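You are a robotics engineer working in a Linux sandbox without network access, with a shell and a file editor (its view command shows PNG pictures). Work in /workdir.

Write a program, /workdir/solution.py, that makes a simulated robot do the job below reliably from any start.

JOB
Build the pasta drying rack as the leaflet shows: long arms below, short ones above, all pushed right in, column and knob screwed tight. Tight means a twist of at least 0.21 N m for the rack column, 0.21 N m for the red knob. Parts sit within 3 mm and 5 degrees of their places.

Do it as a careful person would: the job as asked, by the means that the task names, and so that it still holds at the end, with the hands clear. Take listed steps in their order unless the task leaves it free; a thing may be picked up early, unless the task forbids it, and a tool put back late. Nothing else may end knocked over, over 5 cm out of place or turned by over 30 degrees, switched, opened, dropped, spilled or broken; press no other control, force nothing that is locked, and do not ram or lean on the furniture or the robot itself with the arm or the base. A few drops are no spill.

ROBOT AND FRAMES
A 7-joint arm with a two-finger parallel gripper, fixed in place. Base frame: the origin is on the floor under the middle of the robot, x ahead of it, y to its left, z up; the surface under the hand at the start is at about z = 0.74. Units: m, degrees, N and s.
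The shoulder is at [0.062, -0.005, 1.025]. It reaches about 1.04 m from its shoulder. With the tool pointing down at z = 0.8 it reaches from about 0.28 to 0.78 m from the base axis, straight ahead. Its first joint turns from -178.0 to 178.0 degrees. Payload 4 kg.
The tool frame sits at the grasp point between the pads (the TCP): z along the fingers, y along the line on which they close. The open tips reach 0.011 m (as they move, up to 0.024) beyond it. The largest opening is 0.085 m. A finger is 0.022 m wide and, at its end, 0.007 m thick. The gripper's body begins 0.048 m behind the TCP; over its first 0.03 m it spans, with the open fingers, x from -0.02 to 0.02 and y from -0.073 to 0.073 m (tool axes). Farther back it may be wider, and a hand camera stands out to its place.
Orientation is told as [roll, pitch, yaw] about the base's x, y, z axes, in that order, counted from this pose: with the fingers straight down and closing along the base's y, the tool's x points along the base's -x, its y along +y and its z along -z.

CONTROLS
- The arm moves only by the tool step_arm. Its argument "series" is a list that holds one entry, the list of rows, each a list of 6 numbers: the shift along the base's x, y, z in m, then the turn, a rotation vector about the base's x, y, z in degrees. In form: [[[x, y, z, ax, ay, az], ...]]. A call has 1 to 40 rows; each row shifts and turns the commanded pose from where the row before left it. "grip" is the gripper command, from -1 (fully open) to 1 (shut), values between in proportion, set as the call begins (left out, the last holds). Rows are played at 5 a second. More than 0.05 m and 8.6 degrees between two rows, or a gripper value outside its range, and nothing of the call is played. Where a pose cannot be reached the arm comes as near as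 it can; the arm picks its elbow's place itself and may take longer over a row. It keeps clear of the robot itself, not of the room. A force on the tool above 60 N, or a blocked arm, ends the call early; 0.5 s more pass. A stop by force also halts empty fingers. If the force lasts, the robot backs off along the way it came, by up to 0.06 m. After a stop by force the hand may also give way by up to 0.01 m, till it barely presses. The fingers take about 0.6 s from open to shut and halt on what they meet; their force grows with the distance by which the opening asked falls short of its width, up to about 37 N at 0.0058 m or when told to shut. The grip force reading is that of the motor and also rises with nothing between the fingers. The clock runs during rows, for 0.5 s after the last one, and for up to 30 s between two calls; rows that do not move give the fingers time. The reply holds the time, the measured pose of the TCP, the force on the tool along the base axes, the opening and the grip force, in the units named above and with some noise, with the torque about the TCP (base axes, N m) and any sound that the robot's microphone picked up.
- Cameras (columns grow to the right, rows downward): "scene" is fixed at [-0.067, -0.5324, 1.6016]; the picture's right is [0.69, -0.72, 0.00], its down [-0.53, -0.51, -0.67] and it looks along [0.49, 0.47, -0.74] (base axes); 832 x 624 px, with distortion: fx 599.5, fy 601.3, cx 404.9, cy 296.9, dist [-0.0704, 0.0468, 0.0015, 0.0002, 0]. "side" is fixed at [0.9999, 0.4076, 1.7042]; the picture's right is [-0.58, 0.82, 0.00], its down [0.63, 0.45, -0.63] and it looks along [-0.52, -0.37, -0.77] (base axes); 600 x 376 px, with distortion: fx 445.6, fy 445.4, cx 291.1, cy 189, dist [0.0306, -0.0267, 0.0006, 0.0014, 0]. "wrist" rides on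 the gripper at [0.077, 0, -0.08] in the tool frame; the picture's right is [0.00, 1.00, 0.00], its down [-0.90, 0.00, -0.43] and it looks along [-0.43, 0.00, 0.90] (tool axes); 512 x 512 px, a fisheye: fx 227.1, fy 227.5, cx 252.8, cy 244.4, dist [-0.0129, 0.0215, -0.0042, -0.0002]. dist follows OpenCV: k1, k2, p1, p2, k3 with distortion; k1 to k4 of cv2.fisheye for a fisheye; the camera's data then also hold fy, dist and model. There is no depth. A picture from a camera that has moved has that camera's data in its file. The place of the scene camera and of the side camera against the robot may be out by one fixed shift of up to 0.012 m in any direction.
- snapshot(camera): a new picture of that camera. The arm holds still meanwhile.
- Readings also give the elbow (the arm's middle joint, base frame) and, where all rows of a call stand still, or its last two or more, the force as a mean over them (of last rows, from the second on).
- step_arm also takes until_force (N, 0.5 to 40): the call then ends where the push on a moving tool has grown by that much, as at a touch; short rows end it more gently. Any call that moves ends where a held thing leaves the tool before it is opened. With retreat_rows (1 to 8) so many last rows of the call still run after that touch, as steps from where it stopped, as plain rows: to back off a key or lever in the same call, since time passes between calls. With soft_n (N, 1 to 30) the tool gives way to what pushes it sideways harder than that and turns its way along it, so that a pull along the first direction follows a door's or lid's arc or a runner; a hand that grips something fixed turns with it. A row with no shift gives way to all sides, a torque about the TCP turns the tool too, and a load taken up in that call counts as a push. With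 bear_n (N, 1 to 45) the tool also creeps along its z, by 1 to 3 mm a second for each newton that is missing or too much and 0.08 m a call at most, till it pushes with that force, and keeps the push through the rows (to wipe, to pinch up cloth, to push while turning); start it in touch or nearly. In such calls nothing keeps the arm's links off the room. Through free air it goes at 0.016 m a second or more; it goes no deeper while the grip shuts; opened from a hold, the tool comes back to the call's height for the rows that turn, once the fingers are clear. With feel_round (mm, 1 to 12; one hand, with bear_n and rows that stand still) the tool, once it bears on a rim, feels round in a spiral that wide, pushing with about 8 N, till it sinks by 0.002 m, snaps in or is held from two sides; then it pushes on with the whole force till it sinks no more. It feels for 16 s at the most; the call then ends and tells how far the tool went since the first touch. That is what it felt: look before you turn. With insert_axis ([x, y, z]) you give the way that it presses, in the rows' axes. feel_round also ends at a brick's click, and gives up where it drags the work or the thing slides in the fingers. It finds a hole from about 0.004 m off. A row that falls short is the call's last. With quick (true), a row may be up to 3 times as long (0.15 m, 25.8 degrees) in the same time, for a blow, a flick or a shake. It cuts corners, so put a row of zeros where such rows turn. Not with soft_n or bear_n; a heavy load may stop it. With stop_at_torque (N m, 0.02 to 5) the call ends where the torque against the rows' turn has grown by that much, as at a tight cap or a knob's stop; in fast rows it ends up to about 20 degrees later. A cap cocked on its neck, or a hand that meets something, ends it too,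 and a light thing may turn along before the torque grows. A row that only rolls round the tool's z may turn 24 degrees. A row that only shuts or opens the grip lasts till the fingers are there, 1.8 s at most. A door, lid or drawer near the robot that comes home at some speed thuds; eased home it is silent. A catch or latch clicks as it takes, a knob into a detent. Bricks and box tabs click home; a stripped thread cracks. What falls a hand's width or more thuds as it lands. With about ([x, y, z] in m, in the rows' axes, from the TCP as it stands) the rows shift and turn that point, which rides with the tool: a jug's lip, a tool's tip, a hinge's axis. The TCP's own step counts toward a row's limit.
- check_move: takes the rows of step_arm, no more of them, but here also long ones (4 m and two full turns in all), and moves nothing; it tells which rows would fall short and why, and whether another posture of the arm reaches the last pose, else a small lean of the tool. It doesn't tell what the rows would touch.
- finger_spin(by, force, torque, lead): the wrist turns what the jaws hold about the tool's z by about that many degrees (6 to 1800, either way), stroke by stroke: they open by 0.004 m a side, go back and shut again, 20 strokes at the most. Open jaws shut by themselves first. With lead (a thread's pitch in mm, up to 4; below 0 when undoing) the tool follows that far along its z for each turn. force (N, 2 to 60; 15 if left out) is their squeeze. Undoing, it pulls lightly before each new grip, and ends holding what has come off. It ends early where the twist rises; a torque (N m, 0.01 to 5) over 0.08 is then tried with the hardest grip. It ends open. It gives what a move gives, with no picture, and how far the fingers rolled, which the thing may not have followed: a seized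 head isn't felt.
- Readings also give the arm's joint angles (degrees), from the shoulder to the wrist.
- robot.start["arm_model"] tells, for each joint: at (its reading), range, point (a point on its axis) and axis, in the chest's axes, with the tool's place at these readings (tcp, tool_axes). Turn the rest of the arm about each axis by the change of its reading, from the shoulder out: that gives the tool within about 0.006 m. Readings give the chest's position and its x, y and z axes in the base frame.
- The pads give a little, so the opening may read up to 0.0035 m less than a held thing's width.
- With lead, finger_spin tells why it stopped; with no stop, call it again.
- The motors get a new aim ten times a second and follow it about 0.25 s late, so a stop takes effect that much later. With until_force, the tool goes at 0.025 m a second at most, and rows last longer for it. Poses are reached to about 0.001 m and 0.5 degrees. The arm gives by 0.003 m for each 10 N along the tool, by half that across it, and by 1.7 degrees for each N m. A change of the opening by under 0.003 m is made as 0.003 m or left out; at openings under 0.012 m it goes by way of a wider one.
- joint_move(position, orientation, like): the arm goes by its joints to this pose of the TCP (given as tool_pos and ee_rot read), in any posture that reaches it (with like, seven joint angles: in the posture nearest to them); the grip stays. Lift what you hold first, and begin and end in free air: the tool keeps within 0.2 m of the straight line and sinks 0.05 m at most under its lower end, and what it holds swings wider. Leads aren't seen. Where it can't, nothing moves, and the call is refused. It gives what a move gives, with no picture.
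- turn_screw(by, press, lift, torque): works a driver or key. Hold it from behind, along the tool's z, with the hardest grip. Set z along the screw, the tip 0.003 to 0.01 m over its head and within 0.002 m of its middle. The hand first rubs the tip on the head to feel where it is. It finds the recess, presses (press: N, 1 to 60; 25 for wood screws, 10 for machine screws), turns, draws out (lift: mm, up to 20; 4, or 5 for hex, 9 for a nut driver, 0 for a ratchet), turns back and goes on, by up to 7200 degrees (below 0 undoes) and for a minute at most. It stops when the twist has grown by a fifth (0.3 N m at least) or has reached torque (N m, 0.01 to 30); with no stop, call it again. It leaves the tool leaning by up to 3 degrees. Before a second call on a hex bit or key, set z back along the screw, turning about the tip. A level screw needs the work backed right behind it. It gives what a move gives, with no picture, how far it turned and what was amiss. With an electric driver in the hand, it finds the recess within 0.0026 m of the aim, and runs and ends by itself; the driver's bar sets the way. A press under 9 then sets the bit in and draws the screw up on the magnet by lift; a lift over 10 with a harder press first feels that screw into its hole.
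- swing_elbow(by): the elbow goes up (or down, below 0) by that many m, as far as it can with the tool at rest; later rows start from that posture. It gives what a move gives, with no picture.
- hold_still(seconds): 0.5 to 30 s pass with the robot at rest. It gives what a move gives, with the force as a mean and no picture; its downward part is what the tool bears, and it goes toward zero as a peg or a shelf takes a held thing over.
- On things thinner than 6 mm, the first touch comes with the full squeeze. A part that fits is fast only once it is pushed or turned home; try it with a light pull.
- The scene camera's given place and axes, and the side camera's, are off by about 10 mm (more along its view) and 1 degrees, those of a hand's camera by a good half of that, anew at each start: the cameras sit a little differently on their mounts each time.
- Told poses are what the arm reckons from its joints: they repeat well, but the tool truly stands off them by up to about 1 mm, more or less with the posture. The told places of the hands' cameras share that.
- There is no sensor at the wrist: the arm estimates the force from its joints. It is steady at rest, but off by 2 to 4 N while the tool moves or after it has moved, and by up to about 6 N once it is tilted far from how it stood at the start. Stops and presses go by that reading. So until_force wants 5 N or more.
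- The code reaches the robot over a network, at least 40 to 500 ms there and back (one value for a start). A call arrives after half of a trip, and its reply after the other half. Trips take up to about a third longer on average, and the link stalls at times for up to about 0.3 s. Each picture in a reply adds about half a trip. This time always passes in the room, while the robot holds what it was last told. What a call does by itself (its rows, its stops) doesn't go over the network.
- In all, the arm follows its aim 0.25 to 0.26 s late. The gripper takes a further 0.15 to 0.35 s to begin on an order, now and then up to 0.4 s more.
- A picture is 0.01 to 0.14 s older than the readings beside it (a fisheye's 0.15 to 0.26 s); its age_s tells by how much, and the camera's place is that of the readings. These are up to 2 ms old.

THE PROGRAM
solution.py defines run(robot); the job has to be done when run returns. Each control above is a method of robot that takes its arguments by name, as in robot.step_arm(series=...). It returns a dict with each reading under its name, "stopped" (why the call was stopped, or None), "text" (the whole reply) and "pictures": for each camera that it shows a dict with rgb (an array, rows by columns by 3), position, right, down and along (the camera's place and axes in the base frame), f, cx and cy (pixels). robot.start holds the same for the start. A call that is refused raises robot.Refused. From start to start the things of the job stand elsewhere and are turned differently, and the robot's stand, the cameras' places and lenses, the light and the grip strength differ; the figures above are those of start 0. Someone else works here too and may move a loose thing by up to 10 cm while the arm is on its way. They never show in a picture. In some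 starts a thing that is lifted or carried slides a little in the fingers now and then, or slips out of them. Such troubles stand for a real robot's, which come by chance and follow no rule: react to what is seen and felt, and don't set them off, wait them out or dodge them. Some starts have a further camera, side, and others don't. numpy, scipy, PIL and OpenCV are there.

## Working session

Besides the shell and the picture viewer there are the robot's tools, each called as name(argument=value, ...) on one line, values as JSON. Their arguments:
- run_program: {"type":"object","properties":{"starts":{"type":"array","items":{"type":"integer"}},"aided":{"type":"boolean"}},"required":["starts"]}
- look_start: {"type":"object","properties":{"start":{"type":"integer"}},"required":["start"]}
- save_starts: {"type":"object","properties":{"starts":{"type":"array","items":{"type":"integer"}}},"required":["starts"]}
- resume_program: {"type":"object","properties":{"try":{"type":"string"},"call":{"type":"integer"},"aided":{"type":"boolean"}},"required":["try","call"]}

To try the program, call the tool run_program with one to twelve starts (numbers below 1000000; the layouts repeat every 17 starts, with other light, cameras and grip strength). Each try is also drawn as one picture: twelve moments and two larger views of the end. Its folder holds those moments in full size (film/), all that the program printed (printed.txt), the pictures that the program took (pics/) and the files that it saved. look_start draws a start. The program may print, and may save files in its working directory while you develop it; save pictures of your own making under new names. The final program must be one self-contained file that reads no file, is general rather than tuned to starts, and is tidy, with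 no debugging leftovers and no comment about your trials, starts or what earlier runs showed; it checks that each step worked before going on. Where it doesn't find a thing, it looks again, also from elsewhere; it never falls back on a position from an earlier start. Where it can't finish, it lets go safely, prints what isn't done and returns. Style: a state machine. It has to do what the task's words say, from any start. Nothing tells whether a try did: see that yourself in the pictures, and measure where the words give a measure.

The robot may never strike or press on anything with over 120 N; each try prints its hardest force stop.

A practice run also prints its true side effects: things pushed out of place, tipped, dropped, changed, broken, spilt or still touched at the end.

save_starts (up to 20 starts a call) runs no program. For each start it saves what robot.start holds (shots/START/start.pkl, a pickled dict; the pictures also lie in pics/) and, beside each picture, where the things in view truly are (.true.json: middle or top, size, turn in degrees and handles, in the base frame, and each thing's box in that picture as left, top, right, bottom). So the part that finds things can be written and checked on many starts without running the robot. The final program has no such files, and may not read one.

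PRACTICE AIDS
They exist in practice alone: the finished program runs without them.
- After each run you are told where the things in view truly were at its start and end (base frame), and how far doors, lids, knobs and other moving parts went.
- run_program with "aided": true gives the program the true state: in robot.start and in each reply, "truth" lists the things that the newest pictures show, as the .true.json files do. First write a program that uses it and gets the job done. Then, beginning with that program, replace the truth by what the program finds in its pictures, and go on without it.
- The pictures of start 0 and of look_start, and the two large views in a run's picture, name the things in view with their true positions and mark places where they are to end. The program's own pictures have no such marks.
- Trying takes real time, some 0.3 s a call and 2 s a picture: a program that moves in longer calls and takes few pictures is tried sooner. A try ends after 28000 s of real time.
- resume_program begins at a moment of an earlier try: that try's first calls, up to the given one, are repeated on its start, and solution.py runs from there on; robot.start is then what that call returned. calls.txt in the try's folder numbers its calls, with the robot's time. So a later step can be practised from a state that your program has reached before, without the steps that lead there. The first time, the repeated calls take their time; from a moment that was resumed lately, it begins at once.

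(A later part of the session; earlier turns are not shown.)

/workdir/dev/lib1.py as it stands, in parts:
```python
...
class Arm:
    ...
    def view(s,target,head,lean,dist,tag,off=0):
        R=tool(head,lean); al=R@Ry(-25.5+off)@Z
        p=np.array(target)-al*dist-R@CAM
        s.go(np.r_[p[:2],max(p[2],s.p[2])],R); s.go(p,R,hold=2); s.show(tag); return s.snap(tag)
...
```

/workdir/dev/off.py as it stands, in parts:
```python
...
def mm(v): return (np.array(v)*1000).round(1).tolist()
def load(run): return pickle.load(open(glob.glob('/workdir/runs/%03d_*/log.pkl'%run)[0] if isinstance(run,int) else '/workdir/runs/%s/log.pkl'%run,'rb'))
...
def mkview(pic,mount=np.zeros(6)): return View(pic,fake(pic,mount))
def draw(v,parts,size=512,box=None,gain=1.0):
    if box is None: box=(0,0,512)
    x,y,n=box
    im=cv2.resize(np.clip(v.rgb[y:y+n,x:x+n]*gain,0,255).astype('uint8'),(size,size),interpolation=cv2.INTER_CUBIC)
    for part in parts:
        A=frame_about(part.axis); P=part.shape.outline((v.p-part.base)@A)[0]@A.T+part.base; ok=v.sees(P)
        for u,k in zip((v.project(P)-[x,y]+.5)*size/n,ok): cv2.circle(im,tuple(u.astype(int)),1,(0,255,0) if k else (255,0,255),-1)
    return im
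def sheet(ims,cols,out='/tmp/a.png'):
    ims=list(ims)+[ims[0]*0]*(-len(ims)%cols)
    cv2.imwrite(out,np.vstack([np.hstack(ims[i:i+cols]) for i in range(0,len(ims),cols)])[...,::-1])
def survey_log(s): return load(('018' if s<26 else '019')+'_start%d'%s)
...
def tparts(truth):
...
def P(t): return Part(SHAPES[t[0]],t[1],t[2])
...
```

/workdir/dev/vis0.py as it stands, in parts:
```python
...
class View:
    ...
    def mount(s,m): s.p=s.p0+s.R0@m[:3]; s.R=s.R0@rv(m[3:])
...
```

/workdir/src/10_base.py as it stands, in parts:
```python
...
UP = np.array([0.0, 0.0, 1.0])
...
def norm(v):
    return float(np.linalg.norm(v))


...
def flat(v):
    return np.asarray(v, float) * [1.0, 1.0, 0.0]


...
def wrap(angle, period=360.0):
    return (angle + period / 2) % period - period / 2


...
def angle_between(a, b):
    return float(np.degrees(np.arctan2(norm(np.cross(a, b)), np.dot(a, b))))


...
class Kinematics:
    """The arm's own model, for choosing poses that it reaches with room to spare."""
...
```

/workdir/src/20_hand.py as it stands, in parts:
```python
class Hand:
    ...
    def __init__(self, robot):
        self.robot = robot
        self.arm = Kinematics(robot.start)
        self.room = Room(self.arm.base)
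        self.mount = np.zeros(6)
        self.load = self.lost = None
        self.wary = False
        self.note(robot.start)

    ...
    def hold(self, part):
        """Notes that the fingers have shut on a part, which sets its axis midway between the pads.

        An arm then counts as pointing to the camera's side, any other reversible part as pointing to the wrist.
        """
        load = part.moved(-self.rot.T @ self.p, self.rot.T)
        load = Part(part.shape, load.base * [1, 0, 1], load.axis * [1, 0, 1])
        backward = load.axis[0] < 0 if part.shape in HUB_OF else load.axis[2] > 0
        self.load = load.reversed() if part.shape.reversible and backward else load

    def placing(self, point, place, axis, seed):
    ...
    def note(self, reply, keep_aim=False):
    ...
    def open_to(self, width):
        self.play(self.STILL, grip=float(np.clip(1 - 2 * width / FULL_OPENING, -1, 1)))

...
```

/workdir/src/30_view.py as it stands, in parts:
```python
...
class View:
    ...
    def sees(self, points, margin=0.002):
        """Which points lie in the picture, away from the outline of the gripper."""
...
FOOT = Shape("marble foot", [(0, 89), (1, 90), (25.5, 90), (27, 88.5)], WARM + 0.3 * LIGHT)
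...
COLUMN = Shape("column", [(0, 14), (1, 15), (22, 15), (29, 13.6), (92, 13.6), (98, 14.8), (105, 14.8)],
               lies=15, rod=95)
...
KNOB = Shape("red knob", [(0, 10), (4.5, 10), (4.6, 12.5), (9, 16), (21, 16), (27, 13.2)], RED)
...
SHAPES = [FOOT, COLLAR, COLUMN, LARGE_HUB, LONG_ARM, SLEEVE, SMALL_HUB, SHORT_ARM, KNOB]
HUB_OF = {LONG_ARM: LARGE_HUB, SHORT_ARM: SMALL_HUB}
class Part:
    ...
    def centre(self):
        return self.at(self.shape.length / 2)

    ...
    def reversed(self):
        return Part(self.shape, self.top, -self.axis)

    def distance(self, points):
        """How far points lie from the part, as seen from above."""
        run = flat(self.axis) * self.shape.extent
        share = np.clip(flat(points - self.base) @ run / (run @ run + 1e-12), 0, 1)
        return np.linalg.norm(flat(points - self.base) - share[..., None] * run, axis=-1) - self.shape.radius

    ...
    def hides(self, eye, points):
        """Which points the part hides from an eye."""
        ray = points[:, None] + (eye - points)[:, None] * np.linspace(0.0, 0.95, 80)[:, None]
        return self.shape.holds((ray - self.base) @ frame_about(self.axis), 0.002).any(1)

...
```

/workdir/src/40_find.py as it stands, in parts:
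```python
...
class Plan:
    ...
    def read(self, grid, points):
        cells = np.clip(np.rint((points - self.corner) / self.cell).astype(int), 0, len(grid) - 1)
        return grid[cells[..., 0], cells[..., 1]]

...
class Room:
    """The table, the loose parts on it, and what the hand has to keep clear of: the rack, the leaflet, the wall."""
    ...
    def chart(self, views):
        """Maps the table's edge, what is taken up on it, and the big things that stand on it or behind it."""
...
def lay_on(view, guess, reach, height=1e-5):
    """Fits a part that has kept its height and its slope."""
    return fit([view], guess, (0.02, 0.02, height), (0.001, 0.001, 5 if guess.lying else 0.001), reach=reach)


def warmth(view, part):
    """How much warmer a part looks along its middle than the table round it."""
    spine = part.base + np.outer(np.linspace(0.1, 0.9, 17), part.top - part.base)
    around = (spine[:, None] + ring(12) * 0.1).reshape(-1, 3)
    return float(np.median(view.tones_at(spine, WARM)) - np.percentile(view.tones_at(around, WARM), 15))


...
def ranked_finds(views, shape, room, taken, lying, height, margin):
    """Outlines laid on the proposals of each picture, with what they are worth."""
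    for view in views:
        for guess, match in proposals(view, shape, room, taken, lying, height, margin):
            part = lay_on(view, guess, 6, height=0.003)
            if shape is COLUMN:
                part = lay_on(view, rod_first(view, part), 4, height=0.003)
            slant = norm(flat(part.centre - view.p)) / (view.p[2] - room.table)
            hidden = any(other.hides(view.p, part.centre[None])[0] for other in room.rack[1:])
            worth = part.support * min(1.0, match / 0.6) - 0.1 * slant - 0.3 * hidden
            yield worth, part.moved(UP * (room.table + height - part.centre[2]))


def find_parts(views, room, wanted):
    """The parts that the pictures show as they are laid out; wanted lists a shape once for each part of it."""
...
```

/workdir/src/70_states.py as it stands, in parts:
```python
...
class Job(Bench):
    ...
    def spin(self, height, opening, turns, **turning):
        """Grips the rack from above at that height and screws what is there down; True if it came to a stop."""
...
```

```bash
        view = hand.look()
        seen = lay_on(view, part, 16)
        say(" seen", mm(seen.centre - part.centre), round(seen.support, 2), round(warmth(view, seen) / self.wood, 2))  # DEV
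        if not self.is_there(seen, view, 0.45):
            self.failed_grips.pop()
            room.remove(part)
            raise Trouble("the %s is not where it was seen" % part.shape.name)
        p, rot = grip.pose(seen, room)
        hand.go(*grip.pose(seen, room, 0.03), within=0.001)
        hand.shift(p - hand.p, step=0.01, until_force=12)
        room.remove(part)
        if norm(hand.p - p) < 0.004:
            hand.open_to(0.0)
        say(" gripped", hand.opening, mm(hand.p - p), hand.force)  # DEV
        if abs(hand.opening - grip.span(part)) > 0.004:
            hand.open_to(grip.opening(part))
            hand.go(*grip.pose(seen, room, 0.05))
            raise Trouble("the fingers did not close on the %s" % part.shape.name)
        self.failed_grips.pop()
        hand.hold(seen)
        self.origin = hand.held, hand.rot
        hand.go(hand.aim_p + UP * 0.04, rot)

    def put_down(self, goal, seed):
        """Sets the held part down on the table or its cradle, with the tool's axes near seed."""
        hand = self.hand
        p, rot = hand.placing(hand.load.centre, goal.centre, goal.axis, seed)
        hand.travel(p + UP * 0.05, rot)
        hand.shift(p - hand.p - UP * 0.001, step=0.01, until_force=7)
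        hand.release(0.01)
        self.room.loose.append(goal)
        self.last_place[goal.shape] = goal.centre
        hand.go(hand.aim_p + unit(UP - rot[:, 1] * rot[2, 1]) * 0.05, rot)

    def measure_load(self, view):
        """The held part as the picture shows it: it may have slid or tilted between the pads."""
        hand, was = self.hand, self.hand.held
        seen = fit([view], was, (0.004, 0.0007, 0.004), (0.3, 6.0, 0.3), hand.rot, reach=24)
        say(" in hand", mm((seen.base - was.base) @ hand.rot), mm((seen.top - was.top) @ hand.rot), round(angle_between(seen.axis, was.axis), 1), round(seen.support, 2), "err", err(was), err(seen))  # DEV
        if seen.support < 0.35:
            raise Slid("the %s does not lie in the fingers as it should" % was.shape.name)
        return seen
EOF
cat > src/70_states.py <<'EOF'


# ---------------------------------------------------------------- the job

class Job(Bench):
    """The state machine: each state does one step, checks it and gives the next state."""

    def __init__(self, robot):
        super().__init__(robot)
        self.station = None

    # ------------------------------------------------------------ finding and fetching

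    def survey(self):
        """Maps the table, finds the parts and learns how the camera sits on the hand."""
        hand, room = self.hand, self.room
        room.rack = []
        views = self.look_over_table()
        room.chart(views)
        standing = [part for part in find_parts(views, room, SHAPES) if not part.lying]
        if len(standing) < 4:
            raise Trouble("too few of the parts are in sight")
        hand.mount, standing = fit_mount(views, standing, hand.mount, 6)
        room.table = standing[0].base[2]
        room.rack = [part for part in standing if part.shape is FOOT]
        mark = max((part for part in standing if part.shape in (COLLAR, LARGE_HUB, SMALL_HUB)),
                   key=lambda part: min(hand.ease([pose]) for pose in self.poses_round(part)))
        near = []
        for pose in self.poses_round(mark):
            hand.travel(*pose)
            near.append(hand.look())
        mount, fitted = fit_mount(views + near, standing, hand.mount, 16)
        mark = fitted[standing.index(mark)]
        say("mount", mm(mount[:3]), np.degrees(mount[3:]).round(2), "table", mm(mark.base), [round(lay_on(view, mark, 2).support, 2) for view in near])  # DEV
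        if min(lay_on(view, mark, 2).support for view in near) < 0.45:
            raise Trouble("the %s did not stay in its place" % mark.shape.name)
        hand.mount, room.table, room.rack = mount, mark.base[2], []
        room.chart(views)
        parts = find_parts(views, room, self.missing())
        arms = [part for part in parts if part.shape in HUB_OF]
        if not arms or parts[0].shape is not FOOT:
            raise Trouble("the foot or the arms are not in sight")
        room.rack, room.loose = parts[:1], parts[1:]
        self.wood = np.median([warmth(min(views, key=lambda view: norm(view.p - arm.centre)), arm) for arm in arms])
        say("found", len(parts), "wood", self.wood)  # DEV
        return self.fetch

    def poses_round(self, part):
        """Poses from which the camera sees a part near by, from several sides and in several corners of its picture."""
        bearing, poses = self.hand.arm.bearing(part.base), []
        for heading, lean, distance, ray in ((100, 0, 0.25, (0, -10)), (100, 0, 0.14, (0, -25)),
                                             (30, 10, 0.14, (30, -20)), (-50, 40, 0.15, (0, -40)),
                                             (-100, 15, 0.16, (-30, -20))):
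            rot = tool_frame(bearing + heading, lean)
            p = part.top - rot @ turn([*ray, 0]) @ UP * distance - rot @ CAMERA_AT
            poses.append((at_height(p, max(p[2], self.room.table + 0.075)), rot))
        return poses

    def search(self):
        """Looks for the next part: round the place where it was last, then all over the table."""
        hand, room, shape = self.hand, self.room, self.missing()[0]
        place = at_height(self.last_place.get(shape, self.foot.base), room.table)
        hand.open_to(FULL_OPENING)
        for attempt in range(4):
            views = self.look_over_table() if attempt else [self.look_at(place, 0.36)]
            self.forget_moved(views)
            for guesses in find_strays(views, room, shape)[:3]:
                part = self.study(guesses)
                if part:
                    room.loose.append(part)
                    return self.fetch
        if any(part.shape is shape for part in room.loose):
            return self.fetch
        raise Hopeless("the %s is nowhere to be seen" % shape.name)

    def forget_moved(self, views):
        """Strikes off the loose parts that the pictures no longer show at their places."""
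        for part in self.room.loose:
            clear = [view for view in views if angle_between(view.p - part.centre, UP) < 42
                     and view.sees(np.array([part.base, part.top])).all()
                     and not any(other.hides(view.p, part.centre[None])[0] for other in self.room.rack)]
            seen = [lay_on(view, part, 4) for view in clear]
            if seen and not any(each.support > 0.4 and norm(each.centre - part.centre) < 0.005 for each in seen):
                say(" gone", part.shape.name, mm(part.centre), [round(each.support, 2) for each in seen])  # DEV
                self.room.remove(part)

    def next_part(self):
        """Of the loose parts that the leaflet wants next, the nearest to the rack; stray arms go first."""
        known = [part for part in self.room.loose if part.shape is self.missing()[0]]
        return min(known, key=lambda part: (self.room.cradled(part), norm(part.centre - self.foot.base)), default=None)

    def fetch(self):
        """Takes the next part."""
        part = self.next_part()
        if not part:
            return self.search
        if part.shape in HUB_OF:
            grips = arm_grips(part.shape, self.room.cradled(part))
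        elif part.lying:
            grips = erecting_grips(part.shape)
        elif part.axis[2] > 0:
            grips = standing_grips(part.shape)
        else:
            raise Hopeless("the %s lies upside down" % part.shape.name)
        grip, rating = self.ranked_grips(part, grips)[0]
        say("rating", round(rating, 1))  # DEV
        if part.lying and part.shape not in HUB_OF and rating < 3:
            return self.relay
        if rating < -500:
            raise Hopeless("the %s is out of reach" % part.shape.name)
        self.take(part, grip)
        return self.plug if part.shape in HUB_OF else self.stack

    def relay(self):
        """Lays a lying part where the hand can take it so as to stand it up."""
        hand, room, part = self.hand, self.room, self.next_part()
        shape, space = part.shape, room.space_round(part)
        ranked = self.ranked_grips(part, carrying_grips(shape))
        grips = [grip for grip, rating in ranked[:6] if rating > max(ranked[0][1] - 12, -500)]
        places = room.plan.points[::4, ::4].reshape(-1, 3) * [1, 1, 0] + UP * (room.table + shape.radius)
        options = []
        for heading in range(0, 360, 15):
            spine = places[:, None] + np.outer(np.linspace(0, shape.extent, 7), toward(heading))
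            free = np.min([room.plan.read(grid, spine) for grid in (space, room.to_edge - 0.03, room.to_tall)], (0, 2))
            options += [Part(shape, place, toward(heading)) for place in places[free > 0.03 + shape.radius]]
        options.sort(key=lambda laid: norm(laid.at(shape.extent / 2) - part.at(shape.extent / 2))
                     + 0.001 * angle_between(laid.axis, part.axis))
        for laid in options[::3] if grips else []:
            if self.rate(laid, erecting_grips(shape)[0], space) < 13:
                continue
            for grip in grips:
                level = Grip(grip.heading, grip.lean, 0.0, grip.length, grip.width)
                if self.rate(laid, level, space) > 10:
                    self.take(part, grip)
                    self.put_down(laid if hand.held.axis @ part.axis > 0 else laid.reversed(), level.axes(laid))
                    return self.fetch
        raise Hopeless("the %s cannot be brought to a place where it can be stood up" % shape.name)

    def put_back(self):
        """Returns the held part to where it was taken."""
        self.put_down(*self.origin)
        return self.fetch

    # ------------------------------------------------------------ the parts on the stud and the rod

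    def stack(self):
        """Slides the held part over the stud or the rod, down to where it rests."""
        hand, shape = self.hand, self.hand.load.shape
        tip = STUD_TOP if shape in (COLLAR, COLUMN) else ROD_TOP

        def over(heading, height, back=0.0):
            p, rot = hand.placing(hand.load.base, self.foot.base + UP * height, UP, tool_frame(heading))
            return p - unit(flat(rot[:, 2])) * back, rot
        heading = max(range(0, 360, 15), key=lambda heading: hand.ease(
            [over(heading, tip + 0.04, 0.1), over(heading, tip + 0.02), over(heading, REST[shape])]))
        hand.hold(self.measure_load(self.view_of_rack(lambda: over(heading, tip + 0.04, 0.1))))
        hand.go(*over(heading, tip + 0.025))
        hand.go(*over(heading, tip + 0.004), within=0.0005, point=hand.load.base)
        ckpt(self, shape.name + " over")  # DEV
        with suppress(Dropped):
            self.lower(REST[shape], tip)
        hand.release(0.016)
        self.room.rack.append(self.seated(shape))
        return self.check_stacked

    def lower(self, rest, tip):
        """Lowers the held part until its base is at that height, feeling for the way where it catches."""
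        hand = self.hand

        def left():
            return hand.held.base[2] - self.room.table - rest
        for _ in range(4):
            hand.shift(-UP * (left() + 0.002), step=0.005, until_force=9)
            say(" lowered", mm(hand.held.base - self.foot.base), hand.force)  # DEV
            if left() > 0.002:
                hand.play(hand.STILL * 2, bear_n=12, feel_round=3, insert_axis=[0, 0, -1])
                say(" felt", mm(hand.held.base - self.foot.base), hand.force)  # DEV
            if left() <= 0.002:
                return
        hand.shift(UP * (tip + 0.02 - rest - left()), step=0.01)
        raise Trouble("the %s does not go down" % hand.load.shape.name)

    def height_seen(self, part, view):
        """By how much a part on the rack sits higher than it is held to; None if it is not seen there."""
        others = [other for other in self.room.rack if other.shape in HUB_OF]
        seen = fit([view], part, (0.0015, 0.0015, 0.01), (1, 1, 0.001), reach=10, before=others)
        say(" seated", mm(seen.base - part.base), seen.axis, round(seen.support, 2), "err", err(seen))  # DEV
        if seen.support < 0.35:
            return None
        if seen.support > 0.5 and part.shape is not COLUMN:
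            self.centre_rack(seen.base)
        return seen.base[2] - part.base[2]

    def rise_of(self, part):
        """The same, from up to three sides."""
        bearing = self.hand.arm.bearing(part.base)
        for side in (180, 90, 270):
            rise = self.height_seen(part, self.look_at(part.centre, 0.19, unit(UP + toward(bearing + side))))
            if rise is not None:
                return rise
        return None

    def check_stacked(self):
        """Draws the fingers off the part just stacked and looks whether it rests where it should."""
        hand, shape = self.hand, self.room.rack[-1].shape
        hand.shift(UP * 0.02 - unit(flat(hand.rot[:, 2])) * 0.07)
        rise = self.height_seen(self.seated(shape, REST), hand.look())
        if rise is None or abs(rise) > 0.0025:
            rise = self.rise_of(self.seated(shape, REST))
        if rise is None:
            self.room.rack.pop()
            self.last_place[shape] = self.foot.base
            return self.search
        if rise > 0.003:
            raise Hopeless("the %s is stuck above its seat" % shape.name)
        return {COLUMN: self.screw_column, KNOB: self.screw_knob}.get(shape, self.fetch)

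    def spin(self, height, opening, turns, **turning):
        """Grips the rack from above at that height and screws what is there down; True if it came to a stop."""
        hand, p = self.hand, self.foot.base + UP * height
        rot = max((tool_frame(heading) for heading in range(0, 360, 15)),
                  key=lambda rot: hand.ease([(p, rot), (p + UP * 0.07, rot)]) - 0.1 * abs(hand.arm.posture(p, rot)[6]))
        hand.open_to(opening)
        hand.travel(p + UP * 0.07, rot)
        hand.go(p, rot, within=0.0007)
        left = 360 * turns
        for _ in range(8):
            reply = hand.robot.finger_spin(by=min(left, 1800), lead=THREAD_PITCH, **turning)
            hand.note(reply)
            say(" spin", {k: v for k, v in reply.items() if k not in hand.robot.start}, reply["stopped"], repr(reply["text"].split("chest axes")[1][60:]))  # DEV
            left -= abs(reply["fingers rolled"])
            if reply["stopped"] or left < 60:
                break
        hand.open_to(opening)
        hand.go(hand.aim_p + UP * 0.07, hand.aim_rot)
        return bool(reply["stopped"])

    def screw_column(self):
        """Runs the column down the stud by its rod."""
        self.spin(0.225, 0.03, 4.8, force=40)
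        return self.tighten_column

    def tighten_column(self):
        """Twists the column by its wood until it resists."""
        hand = self.hand

        def pose(heading, back=0.0):
            rot = tool_frame(heading, -45)
            return self.foot.base + UP * 0.115 - rot[:, 2] * 0.008 + toward(heading) * back, rot
        heading = max(range(0, 360, 15), key=lambda heading: hand.ease(
            [pose(heading, 0.07), pose(heading), pose(heading - 40)]))
        hand.open_to(0.05)
        rise = self.height_seen(self.seated(COLUMN), self.view_of_rack(lambda: pose(heading, 0.07)))
        if rise is not None and rise > 0.002:
            return self.screw_column
        ckpt(self, "before tightening")  # DEV
        firm = 0
        for _ in range(8):
            hand.go(*pose(heading + 8), within=0.001)
            hand.follow([pose(heading)])
            hand.open_to(0.0)
            twists = []
            for step in swing_round(pose(heading), -40, self.foot.base):
                hand.follow([step])
                twists.append(hand.reply["torque"][2])
            hand.open_to(0.05)
            say(" twist", twists, hand.reply["torque"][2], round(np.median(twists[2:]) - hand.reply["torque"][2], 2))  # DEV
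            firm += np.median(twists[2:]) - hand.reply["torque"][2] > 0.27
            if firm == 2:
                break
        hand.go(*pose(heading - 40, 0.07))
        return self.fetch if firm == 2 else self.screw_column

    def screw_knob(self):
        """Runs the knob down the rod until it is tight."""
        tight = self.spin(self.room.rack[-1].base[2] - self.room.table + 0.0355, 0.05, 8, force=30, torque=0.35)
        rise = self.rise_of(self.seated(KNOB))
        if rise is None:
            raise Trouble("the red knob is not in sight on the rod")
        return self.finish if tight and rise < 0.002 else self.screw_knob

    # ------------------------------------------------------------ the arms

    def facing(self, hub, azimuth, radius, aside=0.0):
        """The pose of the tool that points the held arm at a socket, with its tip that far from the hub's middle."""
        outward = unit(np.cross(toward(azimuth + 90), hub.axis))
        place = hub.centre + outward * radius + toward(azimuth + 90) * aside
        return self.hand.placing(self.hand.load.top, place, -outward, tool_frame(azimuth + 180, 20))

    def sighting(self, hub, azimuth):
        """The pose from which the camera looks at the hub's side, over the held arm."""
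        rot = tool_frame(azimuth + 180, 42)
        return hub.centre + toward(azimuth) * 0.2 + UP * 0.07 - rot @ CAMERA_AT, rot

    def choose_station(self, hub, pitch):
        """The side of the rack at which the hand works best; for short arms it lies between two long ones."""
        below = self.on_rack(LONG_ARM) if hub.shape is SMALL_HUB else []
        sides = heading_of(below[0].axis) + np.arange(30, 360, 60) if below else range(0, 360, 10)
        return max(sides, key=lambda azimuth: self.hand.ease(
            [self.sighting(hub, azimuth)] + [self.facing(hub, azimuth + step, radius) for radius in (0.01, 0.05)
                                             for step in (-pitch / 2, 0, pitch / 2, pitch)]))

    def aim_at_socket(self):
        """Measures the hub, the azimuth of its open socket nearest to the station, and the held arm."""
        hand, shape = self.hand, self.hand.load.shape
        far = self.view_of_rack(lambda: self.sighting(self.seated(HUB_OF[shape]), self.station))
        before = self.on_rack(shape) + [hand.held]
        hub = fit([far], self.seated(HUB_OF[shape]), (0.001, 0.001, 0.0005), (2, 2, 0.001), reach=6, before=before)
        azimuths = self.station + np.arange(-1, 1, 0.01) * (180 / shape.count + 8)
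        match = socket_match(far, hub, azimuths)
        azimuth = azimuths[np.argmax(match - 0.005 * np.abs(azimuths - self.station))]
        say(" far", round(azimuth - self.station, 1), round(match.max(), 2), round(wrap(azimuth - true_yaw(hub.shape), 360 / shape.count), 1))  # DEV
        if match.max() < 0.3:
            self.station += 120 / shape.count
            raise Trouble("no open socket is in sight")
        hand.go(*self.facing(hub, azimuth, hub.shape.radius + 0.028, aside=-0.024))
        near, was = hand.look(), hand.held
        seen = self.measure_load(near)
        if angle_between(seen.axis, was.axis) > 4 or norm(seen.top - was.top) > 0.005:
            raise Slid("the %s has slid in the fingers" % shape.name)
        axes = np.column_stack([was.axis, hand.rot[:, 1], np.cross(was.axis, hand.rot[:, 1])])
        hand.hold(fit([near], was, (0.004, 0.0007, 1e-5), (0.001, 0.001, 0.3), axes, reach=6))
        hub = fit([far, near], self.seated(hub.shape), (0.003, 0.003, 0.0003), (2, 2, 0.001), reach=6,
                  before=self.on_rack(shape) + [hand.held])
        azimuths = azimuth + np.arange(-8, 8, 0.5)
        azimuth = azimuths[np.argmax(socket_match(far, hub, azimuths) + socket_match(near, hub, azimuths))]
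        say(" hub", mm(hub.centre - self.seated(hub.shape).centre), np.degrees(hub.axis[:2]).round(1), round(hub.support, 2), "az err", round(wrap(azimuth - true_yaw(hub.shape), 360 / shape.count), 1), "err", err(hub))  # DEV
        if hub.support < 0.35:
            raise Trouble("the %s is not clearly seen" % hub.shape.name)
        return hub, azimuth

    def push_in(self, hub):
        """Pushes the held arm toward the bottom of its socket; gives how deep it is in."""
        hand = self.hand

        def depth():
            return hub.shape.radius - norm(hand.held.top - hub.centre)
        inward = hand.held.axis
        hand.shift(inward * (SOCKET_DEPTH + 0.005 - depth()), step=0.003, until_force=6)
        say(" in", mm(depth()), round(hand.force @ inward, 1), bool(hand.reply["stopped"]))  # DEV
        if (hand.aim_p - hand.p) @ inward > 0.001:
            hand.shift(inward * ((hand.p - hand.aim_p) @ inward))
        return depth()

    def plug(self):
        """Pushes the held arm into an open socket, trying higher and lower after a miss, and turns the hub on."""
        hand, shape = self.hand, self.hand.load.shape
        if not self.on_rack(shape):
            self.station = self.choose_station(self.seated(HUB_OF[shape]), 360 / shape.count)
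        for rise in (0.0, 0.0025, -0.0025):
            hub, azimuth = self.aim_at_socket()
            hand.go(*self.facing(hub.moved(UP * rise), azimuth, hub.shape.radius + 0.014))
            hand.go(*self.facing(hub.moved(UP * rise), azimuth, hub.shape.radius + 0.006), 0.0006, hand.load.top)
            ckpt(self, "before socket")  # DEV
            with suppress(Dropped):
                if self.push_in(hub) < 0.007:
                    hand.shift(-hand.held.axis * 0.025)
                    continue
                self.turn_hub(hub, self.next_azimuth(shape))
            return self.leave_arm(hub, len(self.on_rack(shape)) + 1)
        raise Slid("the %s misses its socket" % shape.name)

    def next_azimuth(self, shape):
        """Where the held arm is left: one socket on; the last long one so as to leave gaps over near loose parts."""
        if shape is SHORT_ARM and len(self.on_rack(shape)) == shape.count - 1:
            return self.station + 60 + wrap(heading_of(self.on_rack(LONG_ARM)[0].axis) - self.station, 30)
        if len(self.on_rack(shape)) < shape.count - 1:
            return self.station + 360 / shape.count
        offsets = [flat(part.centre - self.foot.base) for part in self.room.loose]
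        return max(self.station + np.arange(0, 60, 5), key=lambda azimuth: min(
            [60] + [abs(wrap(heading_of(offset) - azimuth, 60)) + 400 * (norm(offset) - 0.15) for offset in offsets]))

    def turn_hub(self, hub, azimuth):
        """Leads the held arm round to an azimuth, with the hub after it, and pushes it home once more."""
        hand = self.hand
        angle = wrap(azimuth - heading_of(-hand.held.axis))
        poses = swing_round((hand.aim_p, hand.aim_rot), angle + SOCKET_PLAY * np.sign(angle), hub.centre)
        hand.follow(poses + swing_round(poses[-1], -SOCKET_PLAY * np.sign(angle), hub.centre), until_force=14)
        say(" swung", round(angle, 1), hand.reply["stopped"])  # DEV
        self.push_in(hub)

    def leave_arm(self, hub, count):
        """Lets go of the arm in the hub and notes where the hub's arms now stand."""
        arm = self.hand.release(0.012)
        spokes = [toward(heading_of(-arm.axis) + k * 360 / arm.shape.count) for k in range(count)[::-1]]
        self.centre_rack(hub.centre)
        self.room.rack = [part for part in self.room.rack if part.shape is not arm.shape] + [
            Part(arm.shape, hub.centre + spoke * (hub.shape.radius - SOCKET_DEPTH), spoke) for spoke in spokes]
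        self.hand.shift(UP * 0.035)
        return self.check_arm

    def check_arm(self):
        """Looks square on at the outer end of the arm just left, to see whether it is right in."""
        home = self.room.rack[-1]
        side = np.cross(UP, home.axis)
        for sign in (1, -1):
            view = self.look_at(home.top, 0.15, unit(UP + 0.35 * sign * side))
            seen = fit([view], home, (0.01, 0.004, 0.004), (0.001, 3, 3), np.column_stack([home.axis, side, UP]),
                       reach=24, before=self.room.rack[:-1])
            out = (seen.top - home.top) @ home.axis
            say(" arm out by", mm(out), "droop", mm(seen.top[2] - home.top[2]), "turn", round(wrap(heading_of(seen.axis) - heading_of(home.axis)), 1), round(seen.support, 2), "err", err(home))  # DEV
            if seen.support > 0.35:
                if out > 0.002:
                    return self.press_arm
                return self.align if self.missing()[0] is KNOB else self.fetch
        self.room.rack.pop()
        self.last_place[home.shape] = home.centre
        return self.search

    def press_arm(self):
        """Takes the last arm again, sets it level, turns its hub to the right place and pushes it home."""
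        hand, arm = self.hand, self.room.rack[-1]
        hub, azimuth = self.seated(HUB_OF[arm.shape]), heading_of(arm.axis)
        grip = Grip(180, 20, 0, 0.1 if arm.shape is LONG_ARM else 0.063)
        hand.open_to(grip.opening(arm))
        hand.travel(*grip.pose(arm, self.room, 0.04))
        axes = np.column_stack([arm.axis, np.cross(UP, arm.axis), UP])
        arm = fit([hand.look()], Part(arm.shape, arm.base, arm.axis - UP * 0.045), (0.01, 0.004, 1e-5),
                  (0.001, 0.001, 3), axes, reach=16, before=[hub])
        say(" regrip", round(arm.support, 2), "err", err(arm))  # DEV
        if arm.support < 0.35:
            return self.check_arm
        hand.go(*grip.pose(arm, self.room, 0.02), within=0.001)
        hand.shift(grip.pose(arm, self.room)[0] - hand.p, step=0.01, until_force=8)
        hand.open_to(0.0)
        hand.hold(arm)
        count = len(self.on_rack(arm.shape))
        if self.missing()[0] is KNOB:
            azimuth += wrap(heading_of(self.on_rack(LONG_ARM)[0].axis) - azimuth, 30)
        with suppress(Dropped):
            hand.follow([self.facing(hub, heading_of(arm.axis), norm(arm.base - hub.centre))])
            self.push_in(hub)
            self.turn_hub(hub, azimuth)
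        return self.leave_arm(hub, count)

    def misalignment(self):
        """Looks down on the rack; gives by how much the short arms stand off their places against the long ones."""
        middle = self.foot.base
        view = self.look_at(middle + UP * ROD_TOP, 0.2)
        for shape in HUB_OF:
            rot = turn(UP * turn_of_arms(view, self.on_rack(shape), middle))
            say(" arms turned", turn_of(rot)[2].round(1), "true", round(wrap(heading_of(rot @ self.on_rack(shape)[0].axis) - true_yaw(HUB_OF[shape]), 30), 1))  # DEV
            self.room.rack = [part.moved(middle - rot @ middle, rot) if part.shape is shape else part
                              for part in self.room.rack]
        return wrap(heading_of(self.on_rack(SHORT_ARM)[0].axis) - heading_of(self.on_rack(LONG_ARM)[0].axis), 30)

    def align(self):
        """Checks, before the knob clamps them, that the two hubs stand as the leaflet shows."""
        return self.press_arm if abs(self.misalignment()) > 2.5 else self.fetch

    # ------------------------------------------------------------ the end

    def finish(self):
        off = self.misalignment()
        print("The rack is built." if abs(off) < 5 else "Not done: the short arms stand %.0f degrees off." % off)

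    def give_up(self):
        """Lets go safely and tells what is not done."""
        hand = self.hand
        with suppress(Trouble, hand.robot.Refused):
            if hand.load:
                self.put_down(*self.origin)
        with suppress(Trouble, hand.robot.Refused):
            if not hand.load:
                hand.open_to(hand.opening + 0.012)
                hand.shift(UP * max(self.room.table + 0.34 - hand.p[2], 0.0), until_force=10)
        names = list(dict.fromkeys(shape.name for shape in self.missing()))
        print("Not done: %s, and the final tightening." % ", ".join(names or ["the last checks"]))

    def recovery(self, state, trouble, visits):
        """The state that follows when one has failed."""
        if isinstance(trouble, Hopeless):
            return self.give_up
        if isinstance(trouble, Dropped):
            self.last_place[self.hand.lost.shape] = self.hand.lost.centre
            return self.search
        if self.hand.load and (isinstance(trouble, Slid) or state in (self.fetch, self.relay) or visits % 3 == 0):
            return self.put_back
        return state

    def run(self, state):
        visits = Counter()
        while state:
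            ckpt(self, "STATE " + state.__name__)  # DEV
            step = state.__name__, len(self.room.rack)
            visits[step] += 1
            try:
                state = state() if visits[step] <= 8 else self.give_up
            except (Trouble, self.hand.robot.Refused) as trouble:
                print("Trouble: %s." % trouble)
                say("TROUBLE", trouble)  # DEV
                state = self.recovery(state, trouble, visits[step])
EOF
python3 - <<'EOF'
p='/workdir/src/10_base.py'; s=open(p).read()
s=s.replace("from collections import Counter\n","from collections import Counter\nfrom contextlib import suppress\n")
open(p,'w').write(s)
p='/workdir/src/20_hand.py'; s=open(p).read()
s=s.replace('''        """Lets go of the held part and gives it as it was left."""
        part, self.load = self.held, None
        self.open_to(self.opening + wider)
        return part''','''        """Lets go of the held part, unless it has just slipped out, and gives it as it was left."""
        part, self.load = self.held if self.load else self.lost, None
        self.open_to(max(self.opening, 2 * part.shape.radius) + wider)
        return part''')
open(p,'w').write(s)
p='/workdir/dev/tools2.py'; s=open(p).read()
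s=s.replace("    t = L.true(shape.name)\n","    if not L.truth: return float('nan')\n    t = L.true(shape.name)\n")
open(p,'w').write(s)
EOF
sed -i 's/src\/\[1-6\]/src\/[1-7]/' dev/mk.sh; sh dev/mk.sh ""
```

```text
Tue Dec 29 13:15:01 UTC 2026
```

```bash
cd /workdir; python3 - <<'EOF'
p='/workdir/src/20_hand.py'; s=open(p).read()
s=s.replace('''        self.open_to(max(self.opening, 2 * part.shape.radius) + wider)''','''        self.open_to(self.span + wider)''')
s=s.replace('''        self.load = load.reversed() if part.shape.reversible and backward else load
''','''        self.load, self.span = load.reversed() if part.shape.reversible and backward else load, self.opening
''')
s=s.replace('''        self.wary = False
        self.note(robot.start)''','''        self.span, self.wary = 0.0, False
        self.note(robot.start)''')
open(p,'w').write(s)
p='/workdir/src/70_states.py'; s=open(p).read()
s=s.replace("self.spin(self.room.rack[-1].base[2] - self.room.table + 0.0355, 0.05, 8,","self.spin(0.2695, 0.05, 8,")
s=s.replace("return self.station + 60 + wrap(","return self.station + wrap(")
s=s.replace("self.station += 120 / shape.count","self.station -= 120 / shape.count")
open(p,'w').write(s)
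p='/workdir/src/40_find.py'; s=open(p).read()
s=s.replace("hidden = any(other.hides(view.p, part.centre[None])[0] for other in room.rack[1:])","hidden = shape is not FOOT and any(other.hides(view.p, part.centre[None])[0] for other in room.rack[1:])")
open(p,'w').write(s)
EOF
cat > /tmp/rooms.py <<'EOF'
exec(open('/workdir/dev/off.py').read())
import time
ims=[]
for s in range(17,34):
    t0=time.time()
    log=survey_log(s); mount,table=pickle.load(open('/tmp/mount%d.pkl'%s,'rb'))
    views=[mkview(p,mount) for p in log[:5]]
    start=pickle.load(open('/workdir/shots/%d/start.pkl'%(s-17),'rb'))
    room=Room(Kinematics(start).base); room.table=table; room.chart(views)
    parts=find_parts(views,room,[x for sh in SHAPES for x in [sh]*sh.count])
    arms=[p for p in parts if p.shape in HUB_OF]
    w=[warmth(min(views,key=lambda v:norm(v.p-a.centre)),a) for a in arms]
    tp=tparts([t for p in log[:5] for t in p['truth']])
    e=[min([norm(flat(p.centre-t.centre)) for t in tp if t.shape is p.shape]) for p in parts if p.shape not in (KNOB,COLUMN)]
    print(s,len(parts),'maxerr',mm(max(e)),'wood',np.round([min(w),np.median(w),max(w)],2),'edge',mm(min(room.plan.read(room.to_edge,p.centre) for p in parts)),'tall',mm(min(room.plan.read(room.to_tall,p.centre) for p in parts)),round(time.time()-t0,1),flush=True)
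    pickle.dump((table,room.to_tall,room.to_wall,room.to_edge,room.taken,[(SHAPES.index(p.shape),p.base,p.axis) for p in parts]),open('/tmp/room%d.pkl'%s,'wb'))
    im=np.zeros(room.taken.shape+(3,),'uint8'); im[room.to_edge>0]=(60,90,140); im[room.taken]=(200,200,200); im[room.to_tall<0]=(200,80,60); im[room.to_wall<=-0.035]=(120,40,30)
    for p in parts: im[p.distance(room.plan.points)<0]=(0,200,0)
    ims.append(im[::-1,::-1][20:220,20:320])
sheet(ims,4)
EOF
python3 /tmp/rooms.py
```

```text
17 17 maxerr 2.5 wood [1.04 1.3  1.5 ] edge 72.0 tall 51.599998474121094 21.5
18 17 maxerr 30.8 wood [-0.03  0.77  1.05] edge 151.0 tall 74.4000015258789 27.2
19 17 maxerr 565.5 wood [0.17 1.3  1.95] edge 88.80000305175781 tall 108.0 21.3
20 17 maxerr 1.4 wood [1.31 1.53 1.63] edge 126.0 tall 78.0 32.0
21 17 maxerr 8.2 wood [1.08 1.84 2.11] edge 139.1999969482422 tall 132.0 26.2
22 17 maxerr 18.1 wood [0.45 1.71 1.98] edge 42.0 tall 108.0 19.8
23 17 maxerr 4.0 wood [1.73 1.84 1.93] edge 80.4000015258789 tall 132.0 17.4
24 17 maxerr 23.0 wood [0.44 0.99 1.14] edge 90.0 tall 102.0 19.7
25 17 maxerr 13.6 wood [1.05 1.97 2.3 ] edge 67.19999694824219 tall 58.79999923706055 24.9
26 17 maxerr 457.3 wood [0.04 1.69 1.96] edge 55.20000076293945 tall 183.39999389648438 19.2
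27 17 maxerr 2.4 wood [1.27 1.67 2.02] edge 108.0 tall 71.9000015258789 20.6
28 17 maxerr 3.2 wood [1.22 1.47 1.73] edge 63.599998474121094 tall 85.0999984741211 18.0
29 17 maxerr 21.2 wood [0.15 1.38 1.45] edge 78.0 tall 76.69999694824219 22.9
30 17 maxerr 3.8 wood [1.33 1.41 1.51] edge 60.0 tall 60.0 20.3
31 17 maxerr 48.7 wood [0.03 1.76 1.93] edge 122.4000015258789 tall 147.5 24.5
32 17 maxerr 29.1 wood [0.03 1.43 1.67] edge 55.20000076293945 tall 61.099998474121094 23.1
33 17 maxerr 563.5 wood [0.13 1.45 1.64] edge 63.599998474121094 tall 149.89999389648438 16.7
```

```bash
cd /workdir; cat > /tmp/rooms2.py <<'EOF'
exec(open('/workdir/dev/off.py').read())
ims=[]
for s in (18,19,22,24,26,29,31,32,33):
    log=survey_log(s); mount,table=pickle.load(open('/tmp/mount%d.pkl'%s,'rb'))
    views=[mkview(p,mount) for p in log[:5]]
    parts=[P(t) for t in pickle.load(open('/tmp/room%d.pkl'%s,'rb'))[-1]]
    tp=tparts([t for p in log[:5] for t in p['truth']])
    for p in parts:
        if p.shape in (KNOB,COLUMN): continue
        e=min([norm(flat(p.centre-t.centre)) for t in tp if t.shape is p.shape])
        v=min(views,key=lambda v:norm(v.p-p.centre))
        if e>0.01:
            print(s,p.shape.name,mm(p.centre),mm(e),round(warmth(v,p),2),[round(lay_on(x,p,4).support,2) for x in views])
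            ims.append(draw(v,parts,400))
sheet(ims[:12],4)
EOF
python3 /tmp/rooms2.py
```

```text
18 long arm [208.8, 501.8, 759.3] 30.8 -0.03 [0.8, 0.07, 0.61, 0.0, 0.0]
18 short arm [613.9, 204.1, 759.3] 13.6 0.04 [0.76, 0.69, 0.65, 0.67, 0.64]
18 short arm [576.6, 216.0, 759.3] 15.2 -0.01 [0.75, 0.68, 0.7, 0.74, 0.7]
18 spacer sleeve [853.3, 300.8, 759.3] 12.0 0.87 [0.86, 0.93, 0.87, 0.88, 0.95]
19 long arm [166.2, 511.3, 756.7] 18.1 0.2 [0.82, 0.65, 0.85, 0.0, 0.0]
19 long arm [69.8, 585.5, 756.7] 20.7 0.17 [0.78, 0.54, 0.77, 0.0, 0.0]
19 short arm [508.7, 113.7, 756.7] 10.6 0.83 [0.87, 0.66, 0.65, 0.71, 0.88]
19 short arm [541.5, 90.8, 756.7] 10.4 0.92 [0.82, 0.65, 0.63, 0.68, 0.78]
19 short arm [118.0, 514.7, 756.7] 565.5 0.18 [0.76, 0.0, 0.87, 0.0, 0.0]
22 long arm [472.0, 523.6, 757.4] 18.1 0.45 [0.81, 0.71, 0.79, 0.43, 0.0]
24 short arm [517.4, -128.2, 758.7] 19.5 0.76 [0.81, 0.0, 0.62, 0.53, 0.56]
24 short arm [521.0, -169.1, 758.7] 19.6 0.44 [0.8, 0.0, 0.53, 0.46, 0.58]
24 short arm [529.2, -251.6, 758.7] 23.0 0.52 [0.82, 0.0, 0.63, 0.44, 0.37]
26 long arm [182.8, 529.0, 759.6] 30.2 0.04 [0.82, 0.54, 0.62, 0.0, 0.0]
26 long arm [144.2, 535.3, 759.6] 29.6 0.04 [0.81, 0.7, 0.7, 0.0, 0.0]
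26 short arm [192.4, 499.9, 759.6] 457.3 1.81 [0.8, 0.65, 0.68, 0.0, 0.0]
29 long arm [436.2, 383.2, 757.9] 21.2 0.15 [0.84, 0.0, 0.0, 0.82, 0.0]
29 short arm [364.6, -208.1, 757.9] 12.9 0.35 [0.81, 0.0, 0.0, 0.45, 0.74]
31 long arm [266.3, 477.3, 759.1] 48.7 0.03 [0.76, 0.0, 0.33, 0.18, 0.0]
32 long arm [172.4, 734.4, 757.8] 29.1 0.03 [0.9, 0.0, 0.76, 0.53, 0.0]
32 long arm [206.9, 536.6, 757.8] 19.3 0.14 [0.85, 0.0, 0.68, 0.0, 0.0]
32 long arm [192.7, 614.2, 757.8] 21.3 0.08 [0.84, 0.0, 0.79, 0.0, 0.0]
33 long arm [268.6, 518.1, 757.8] 33.5 0.13 [0.85, 0.05, 0.65, 0.78, 0.0]
33 long arm [244.9, 550.1, 757.8] 33.2 0.13 [0.82, 0.06, 0.66, 0.0, 0.0]
33 long arm [220.1, 582.5, 757.8] 33.0 0.15 [0.82, 0.06, 0.61, 0.0, 0.0]
33 short arm [208.5, 685.9, 757.8] 563.5 1.43 [0.55, 0.72, 0.69, 0.0, 0.0]
```

View /tmp/a.png

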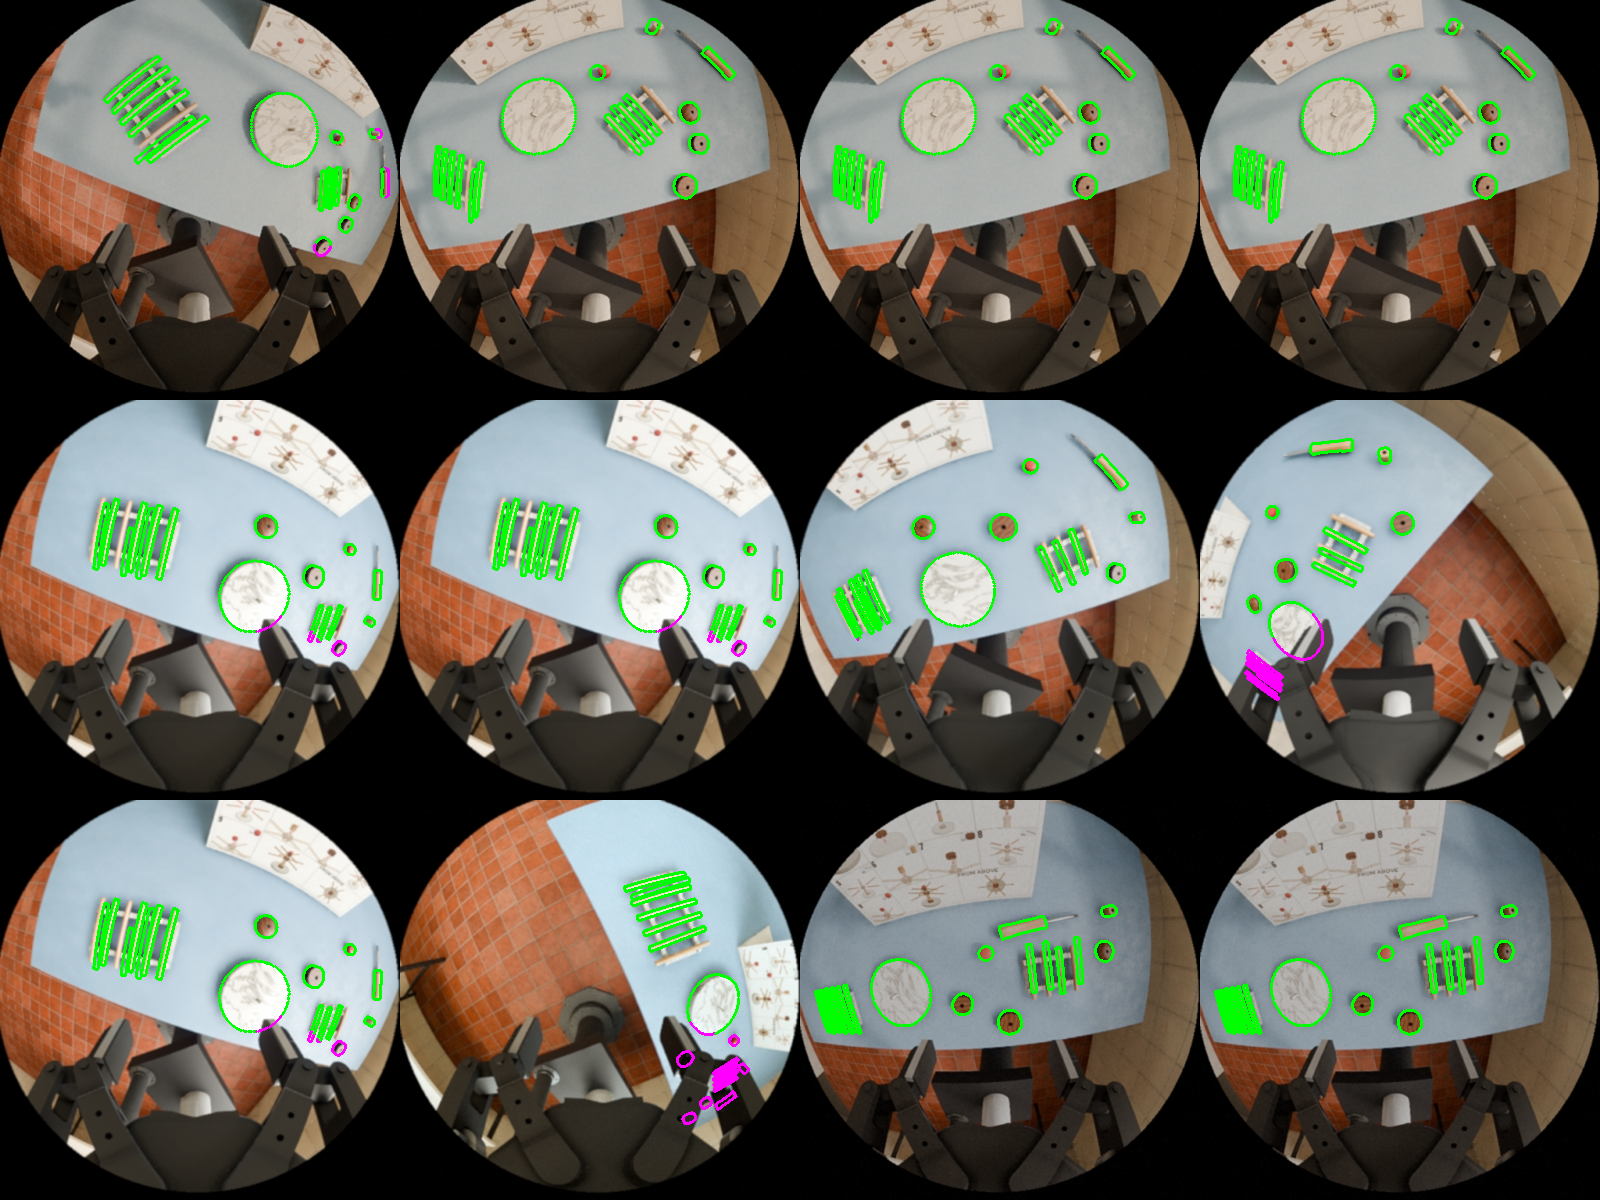

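```bash
cd /workdir; cat > /tmp/rooms3.py <<'EOF'
exec(open('/workdir/dev/off.py').read())
for s in (18,19,24,26,31,33):
    log=survey_log(s); mount,table=pickle.load(open('/tmp/mount%d.pkl'%s,'rb'))
    out=[]
    for p in log[:6]:
        v=mkview(p,mount); tp=[t for t in tparts(p['truth']) if not t.lying and angle_between(v.p-t.centre,UP)<55 and v.sees(t.centre[None])[0]]
        out.append((p['call'],[ (mm(norm(lay_on(v,t,16).base-t.base))) for t in tp][:3]))
    print(s,mm(mount[:3]),np.degrees(mount[3:]).round(1),table,out)
EOF
python3 /tmp/rooms3.py; head -8 runs/019_start33/trace.txt | cut -c1-250
```

```text
18 [0.6, 1.4, 3.1] [ 0.   0.  -0.7] 0.7413264953724877 [(1, [20.1, 10.5, 10.1]), (4, [0.7, 2.7, 2.5]), (7, [1.3, 0.3, 0.0]), (10, [4.7, 1.8, 1.6]), (13, [3.3, 2.4, 2.6]), (15, [1.1, 0.8, 0.9])]
19 [1.3, 4.5, 5.1] [-0.1  0.1  0. ] 0.7386799315225697 [(1, [15.8, 17.3, 15.0]), (3, [7.5, 1.1, 1.5]), (5, [1.3, 1.4, 1.7]), (8, [1.7, 1.6, 0.3]), (11, [1.2, 0.5]), (13, [0.6, 1.5, 1.2])]
24 [3.3, -12.2, -7.0] [-0.2  0.7  0.2] 0.7406819669085669 [(1, [22.9, 16.3, 20.5]), (4, [1.5, 1.8]), (6, [1.0, 1.4]), (8, [1.6, 0.6, 1.1]), (11, [3.4, 0.7, 1.7]), (13, [0.2, 0.1])]
26 [1.3, -1.1, -4.1] [ 0.5 -0.2  0.5] 0.741551938949728 [(1, [29.5, 29.2]), (4, [2.3, 2.3]), (7, [1.8, 2.6, 1.0]), (10, [2.2, 1.2, 2.0]), (13, [1.2, 0.8]), (16, [2.4, 2.0, 1.6])]
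31 [5.1, -1.5, 4.2] [-0.2  0.3  0.4] 0.7410689857655411 [(1, [41.0, 41.2, 37.7]), (3, [0.6, 0.2, 0.6]), (6, [1.7, 1.7, 0.7]), (9, [5.3, 2.3, 1.7]), (12, [1.9, 1.7]), (14, [1.6, 1.3, 1.3])]
33 [6.7, 3.0, 11.4] [-0.3  0.  -0.5] 0.7398158403079877 [(1, [34.6, 37.0, 18.5]), (4, [0.7, 0.7, 0.6]), (6, [1.5, 0.7, 1.4]), (8, [2.7, 1.7, 2.1]), (10, [1.3]), (12, [1.3])]
1 snapshot {'camera': 'scene'}  pic 0
2 step_arm {'series': (40, [-290.0, 465.7, 74.5, -6.5, -17.6, 243.9])} -> t 9.8 [0.2504, 0.4077, 1.0701] [-0.1, 9.8, -115.2] F [2.1, -0.3, 0.1] T [-0.09, 0.11, 0.16] op 0.085 0.1 q [43, 14, -28, 88, 8, 69, -7] mean force: [1.93, -0.24, 0.34]
3 swing_elbow {'by': 0.3} -> t 10.7 [0.2503, 0.4078, 1.0702] [-0.1, 9.8, -115.2] F [2.2, -0.4, 0.3] T [-0.07, 0.13, 0.16] op 0.085 0.1 q [43, 14, -28, 88, 8, 69, -7] out of reach, approached as far as the arm can: row 1
4 snapshot {'camera': 'wrist'}  pic 1
5 step_arm {'series': (9, [199.7, -182.7, -0.2, 0.1, -0.2, -34.8])} -> t 13.4 [0.4498, 0.2246, 1.0698] [0.1, 10.5, -149.6] F [1.4, -0.9, 1.2] T [0.06, 0.01, 0.01] op 0.085 0.0 q [19, 12, -13, 89, 4, 68, -3] mean force: [2.35, -1.52, 0.47]
6 snapshot {'camera': 'wrist'}  pic 2
7 step_arm {'series': (9, [58.6, -264.2, 0.0, -0.0, 0.0, -35.0])} -> t 16.1 [0.5086, -0.0393, 1.0696] [-0.1, 10.3, 175.0] F [0.9, -0.9, 0.6] T [0.17, 0.13, -0.05] op 0.085 0.0 q [-3, 12, 2, 90, -1, 68, 1] mean force: [0.94, -1.51, 0.44]
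8 snapshot {'camera': 'wrist'}  pic 3
```

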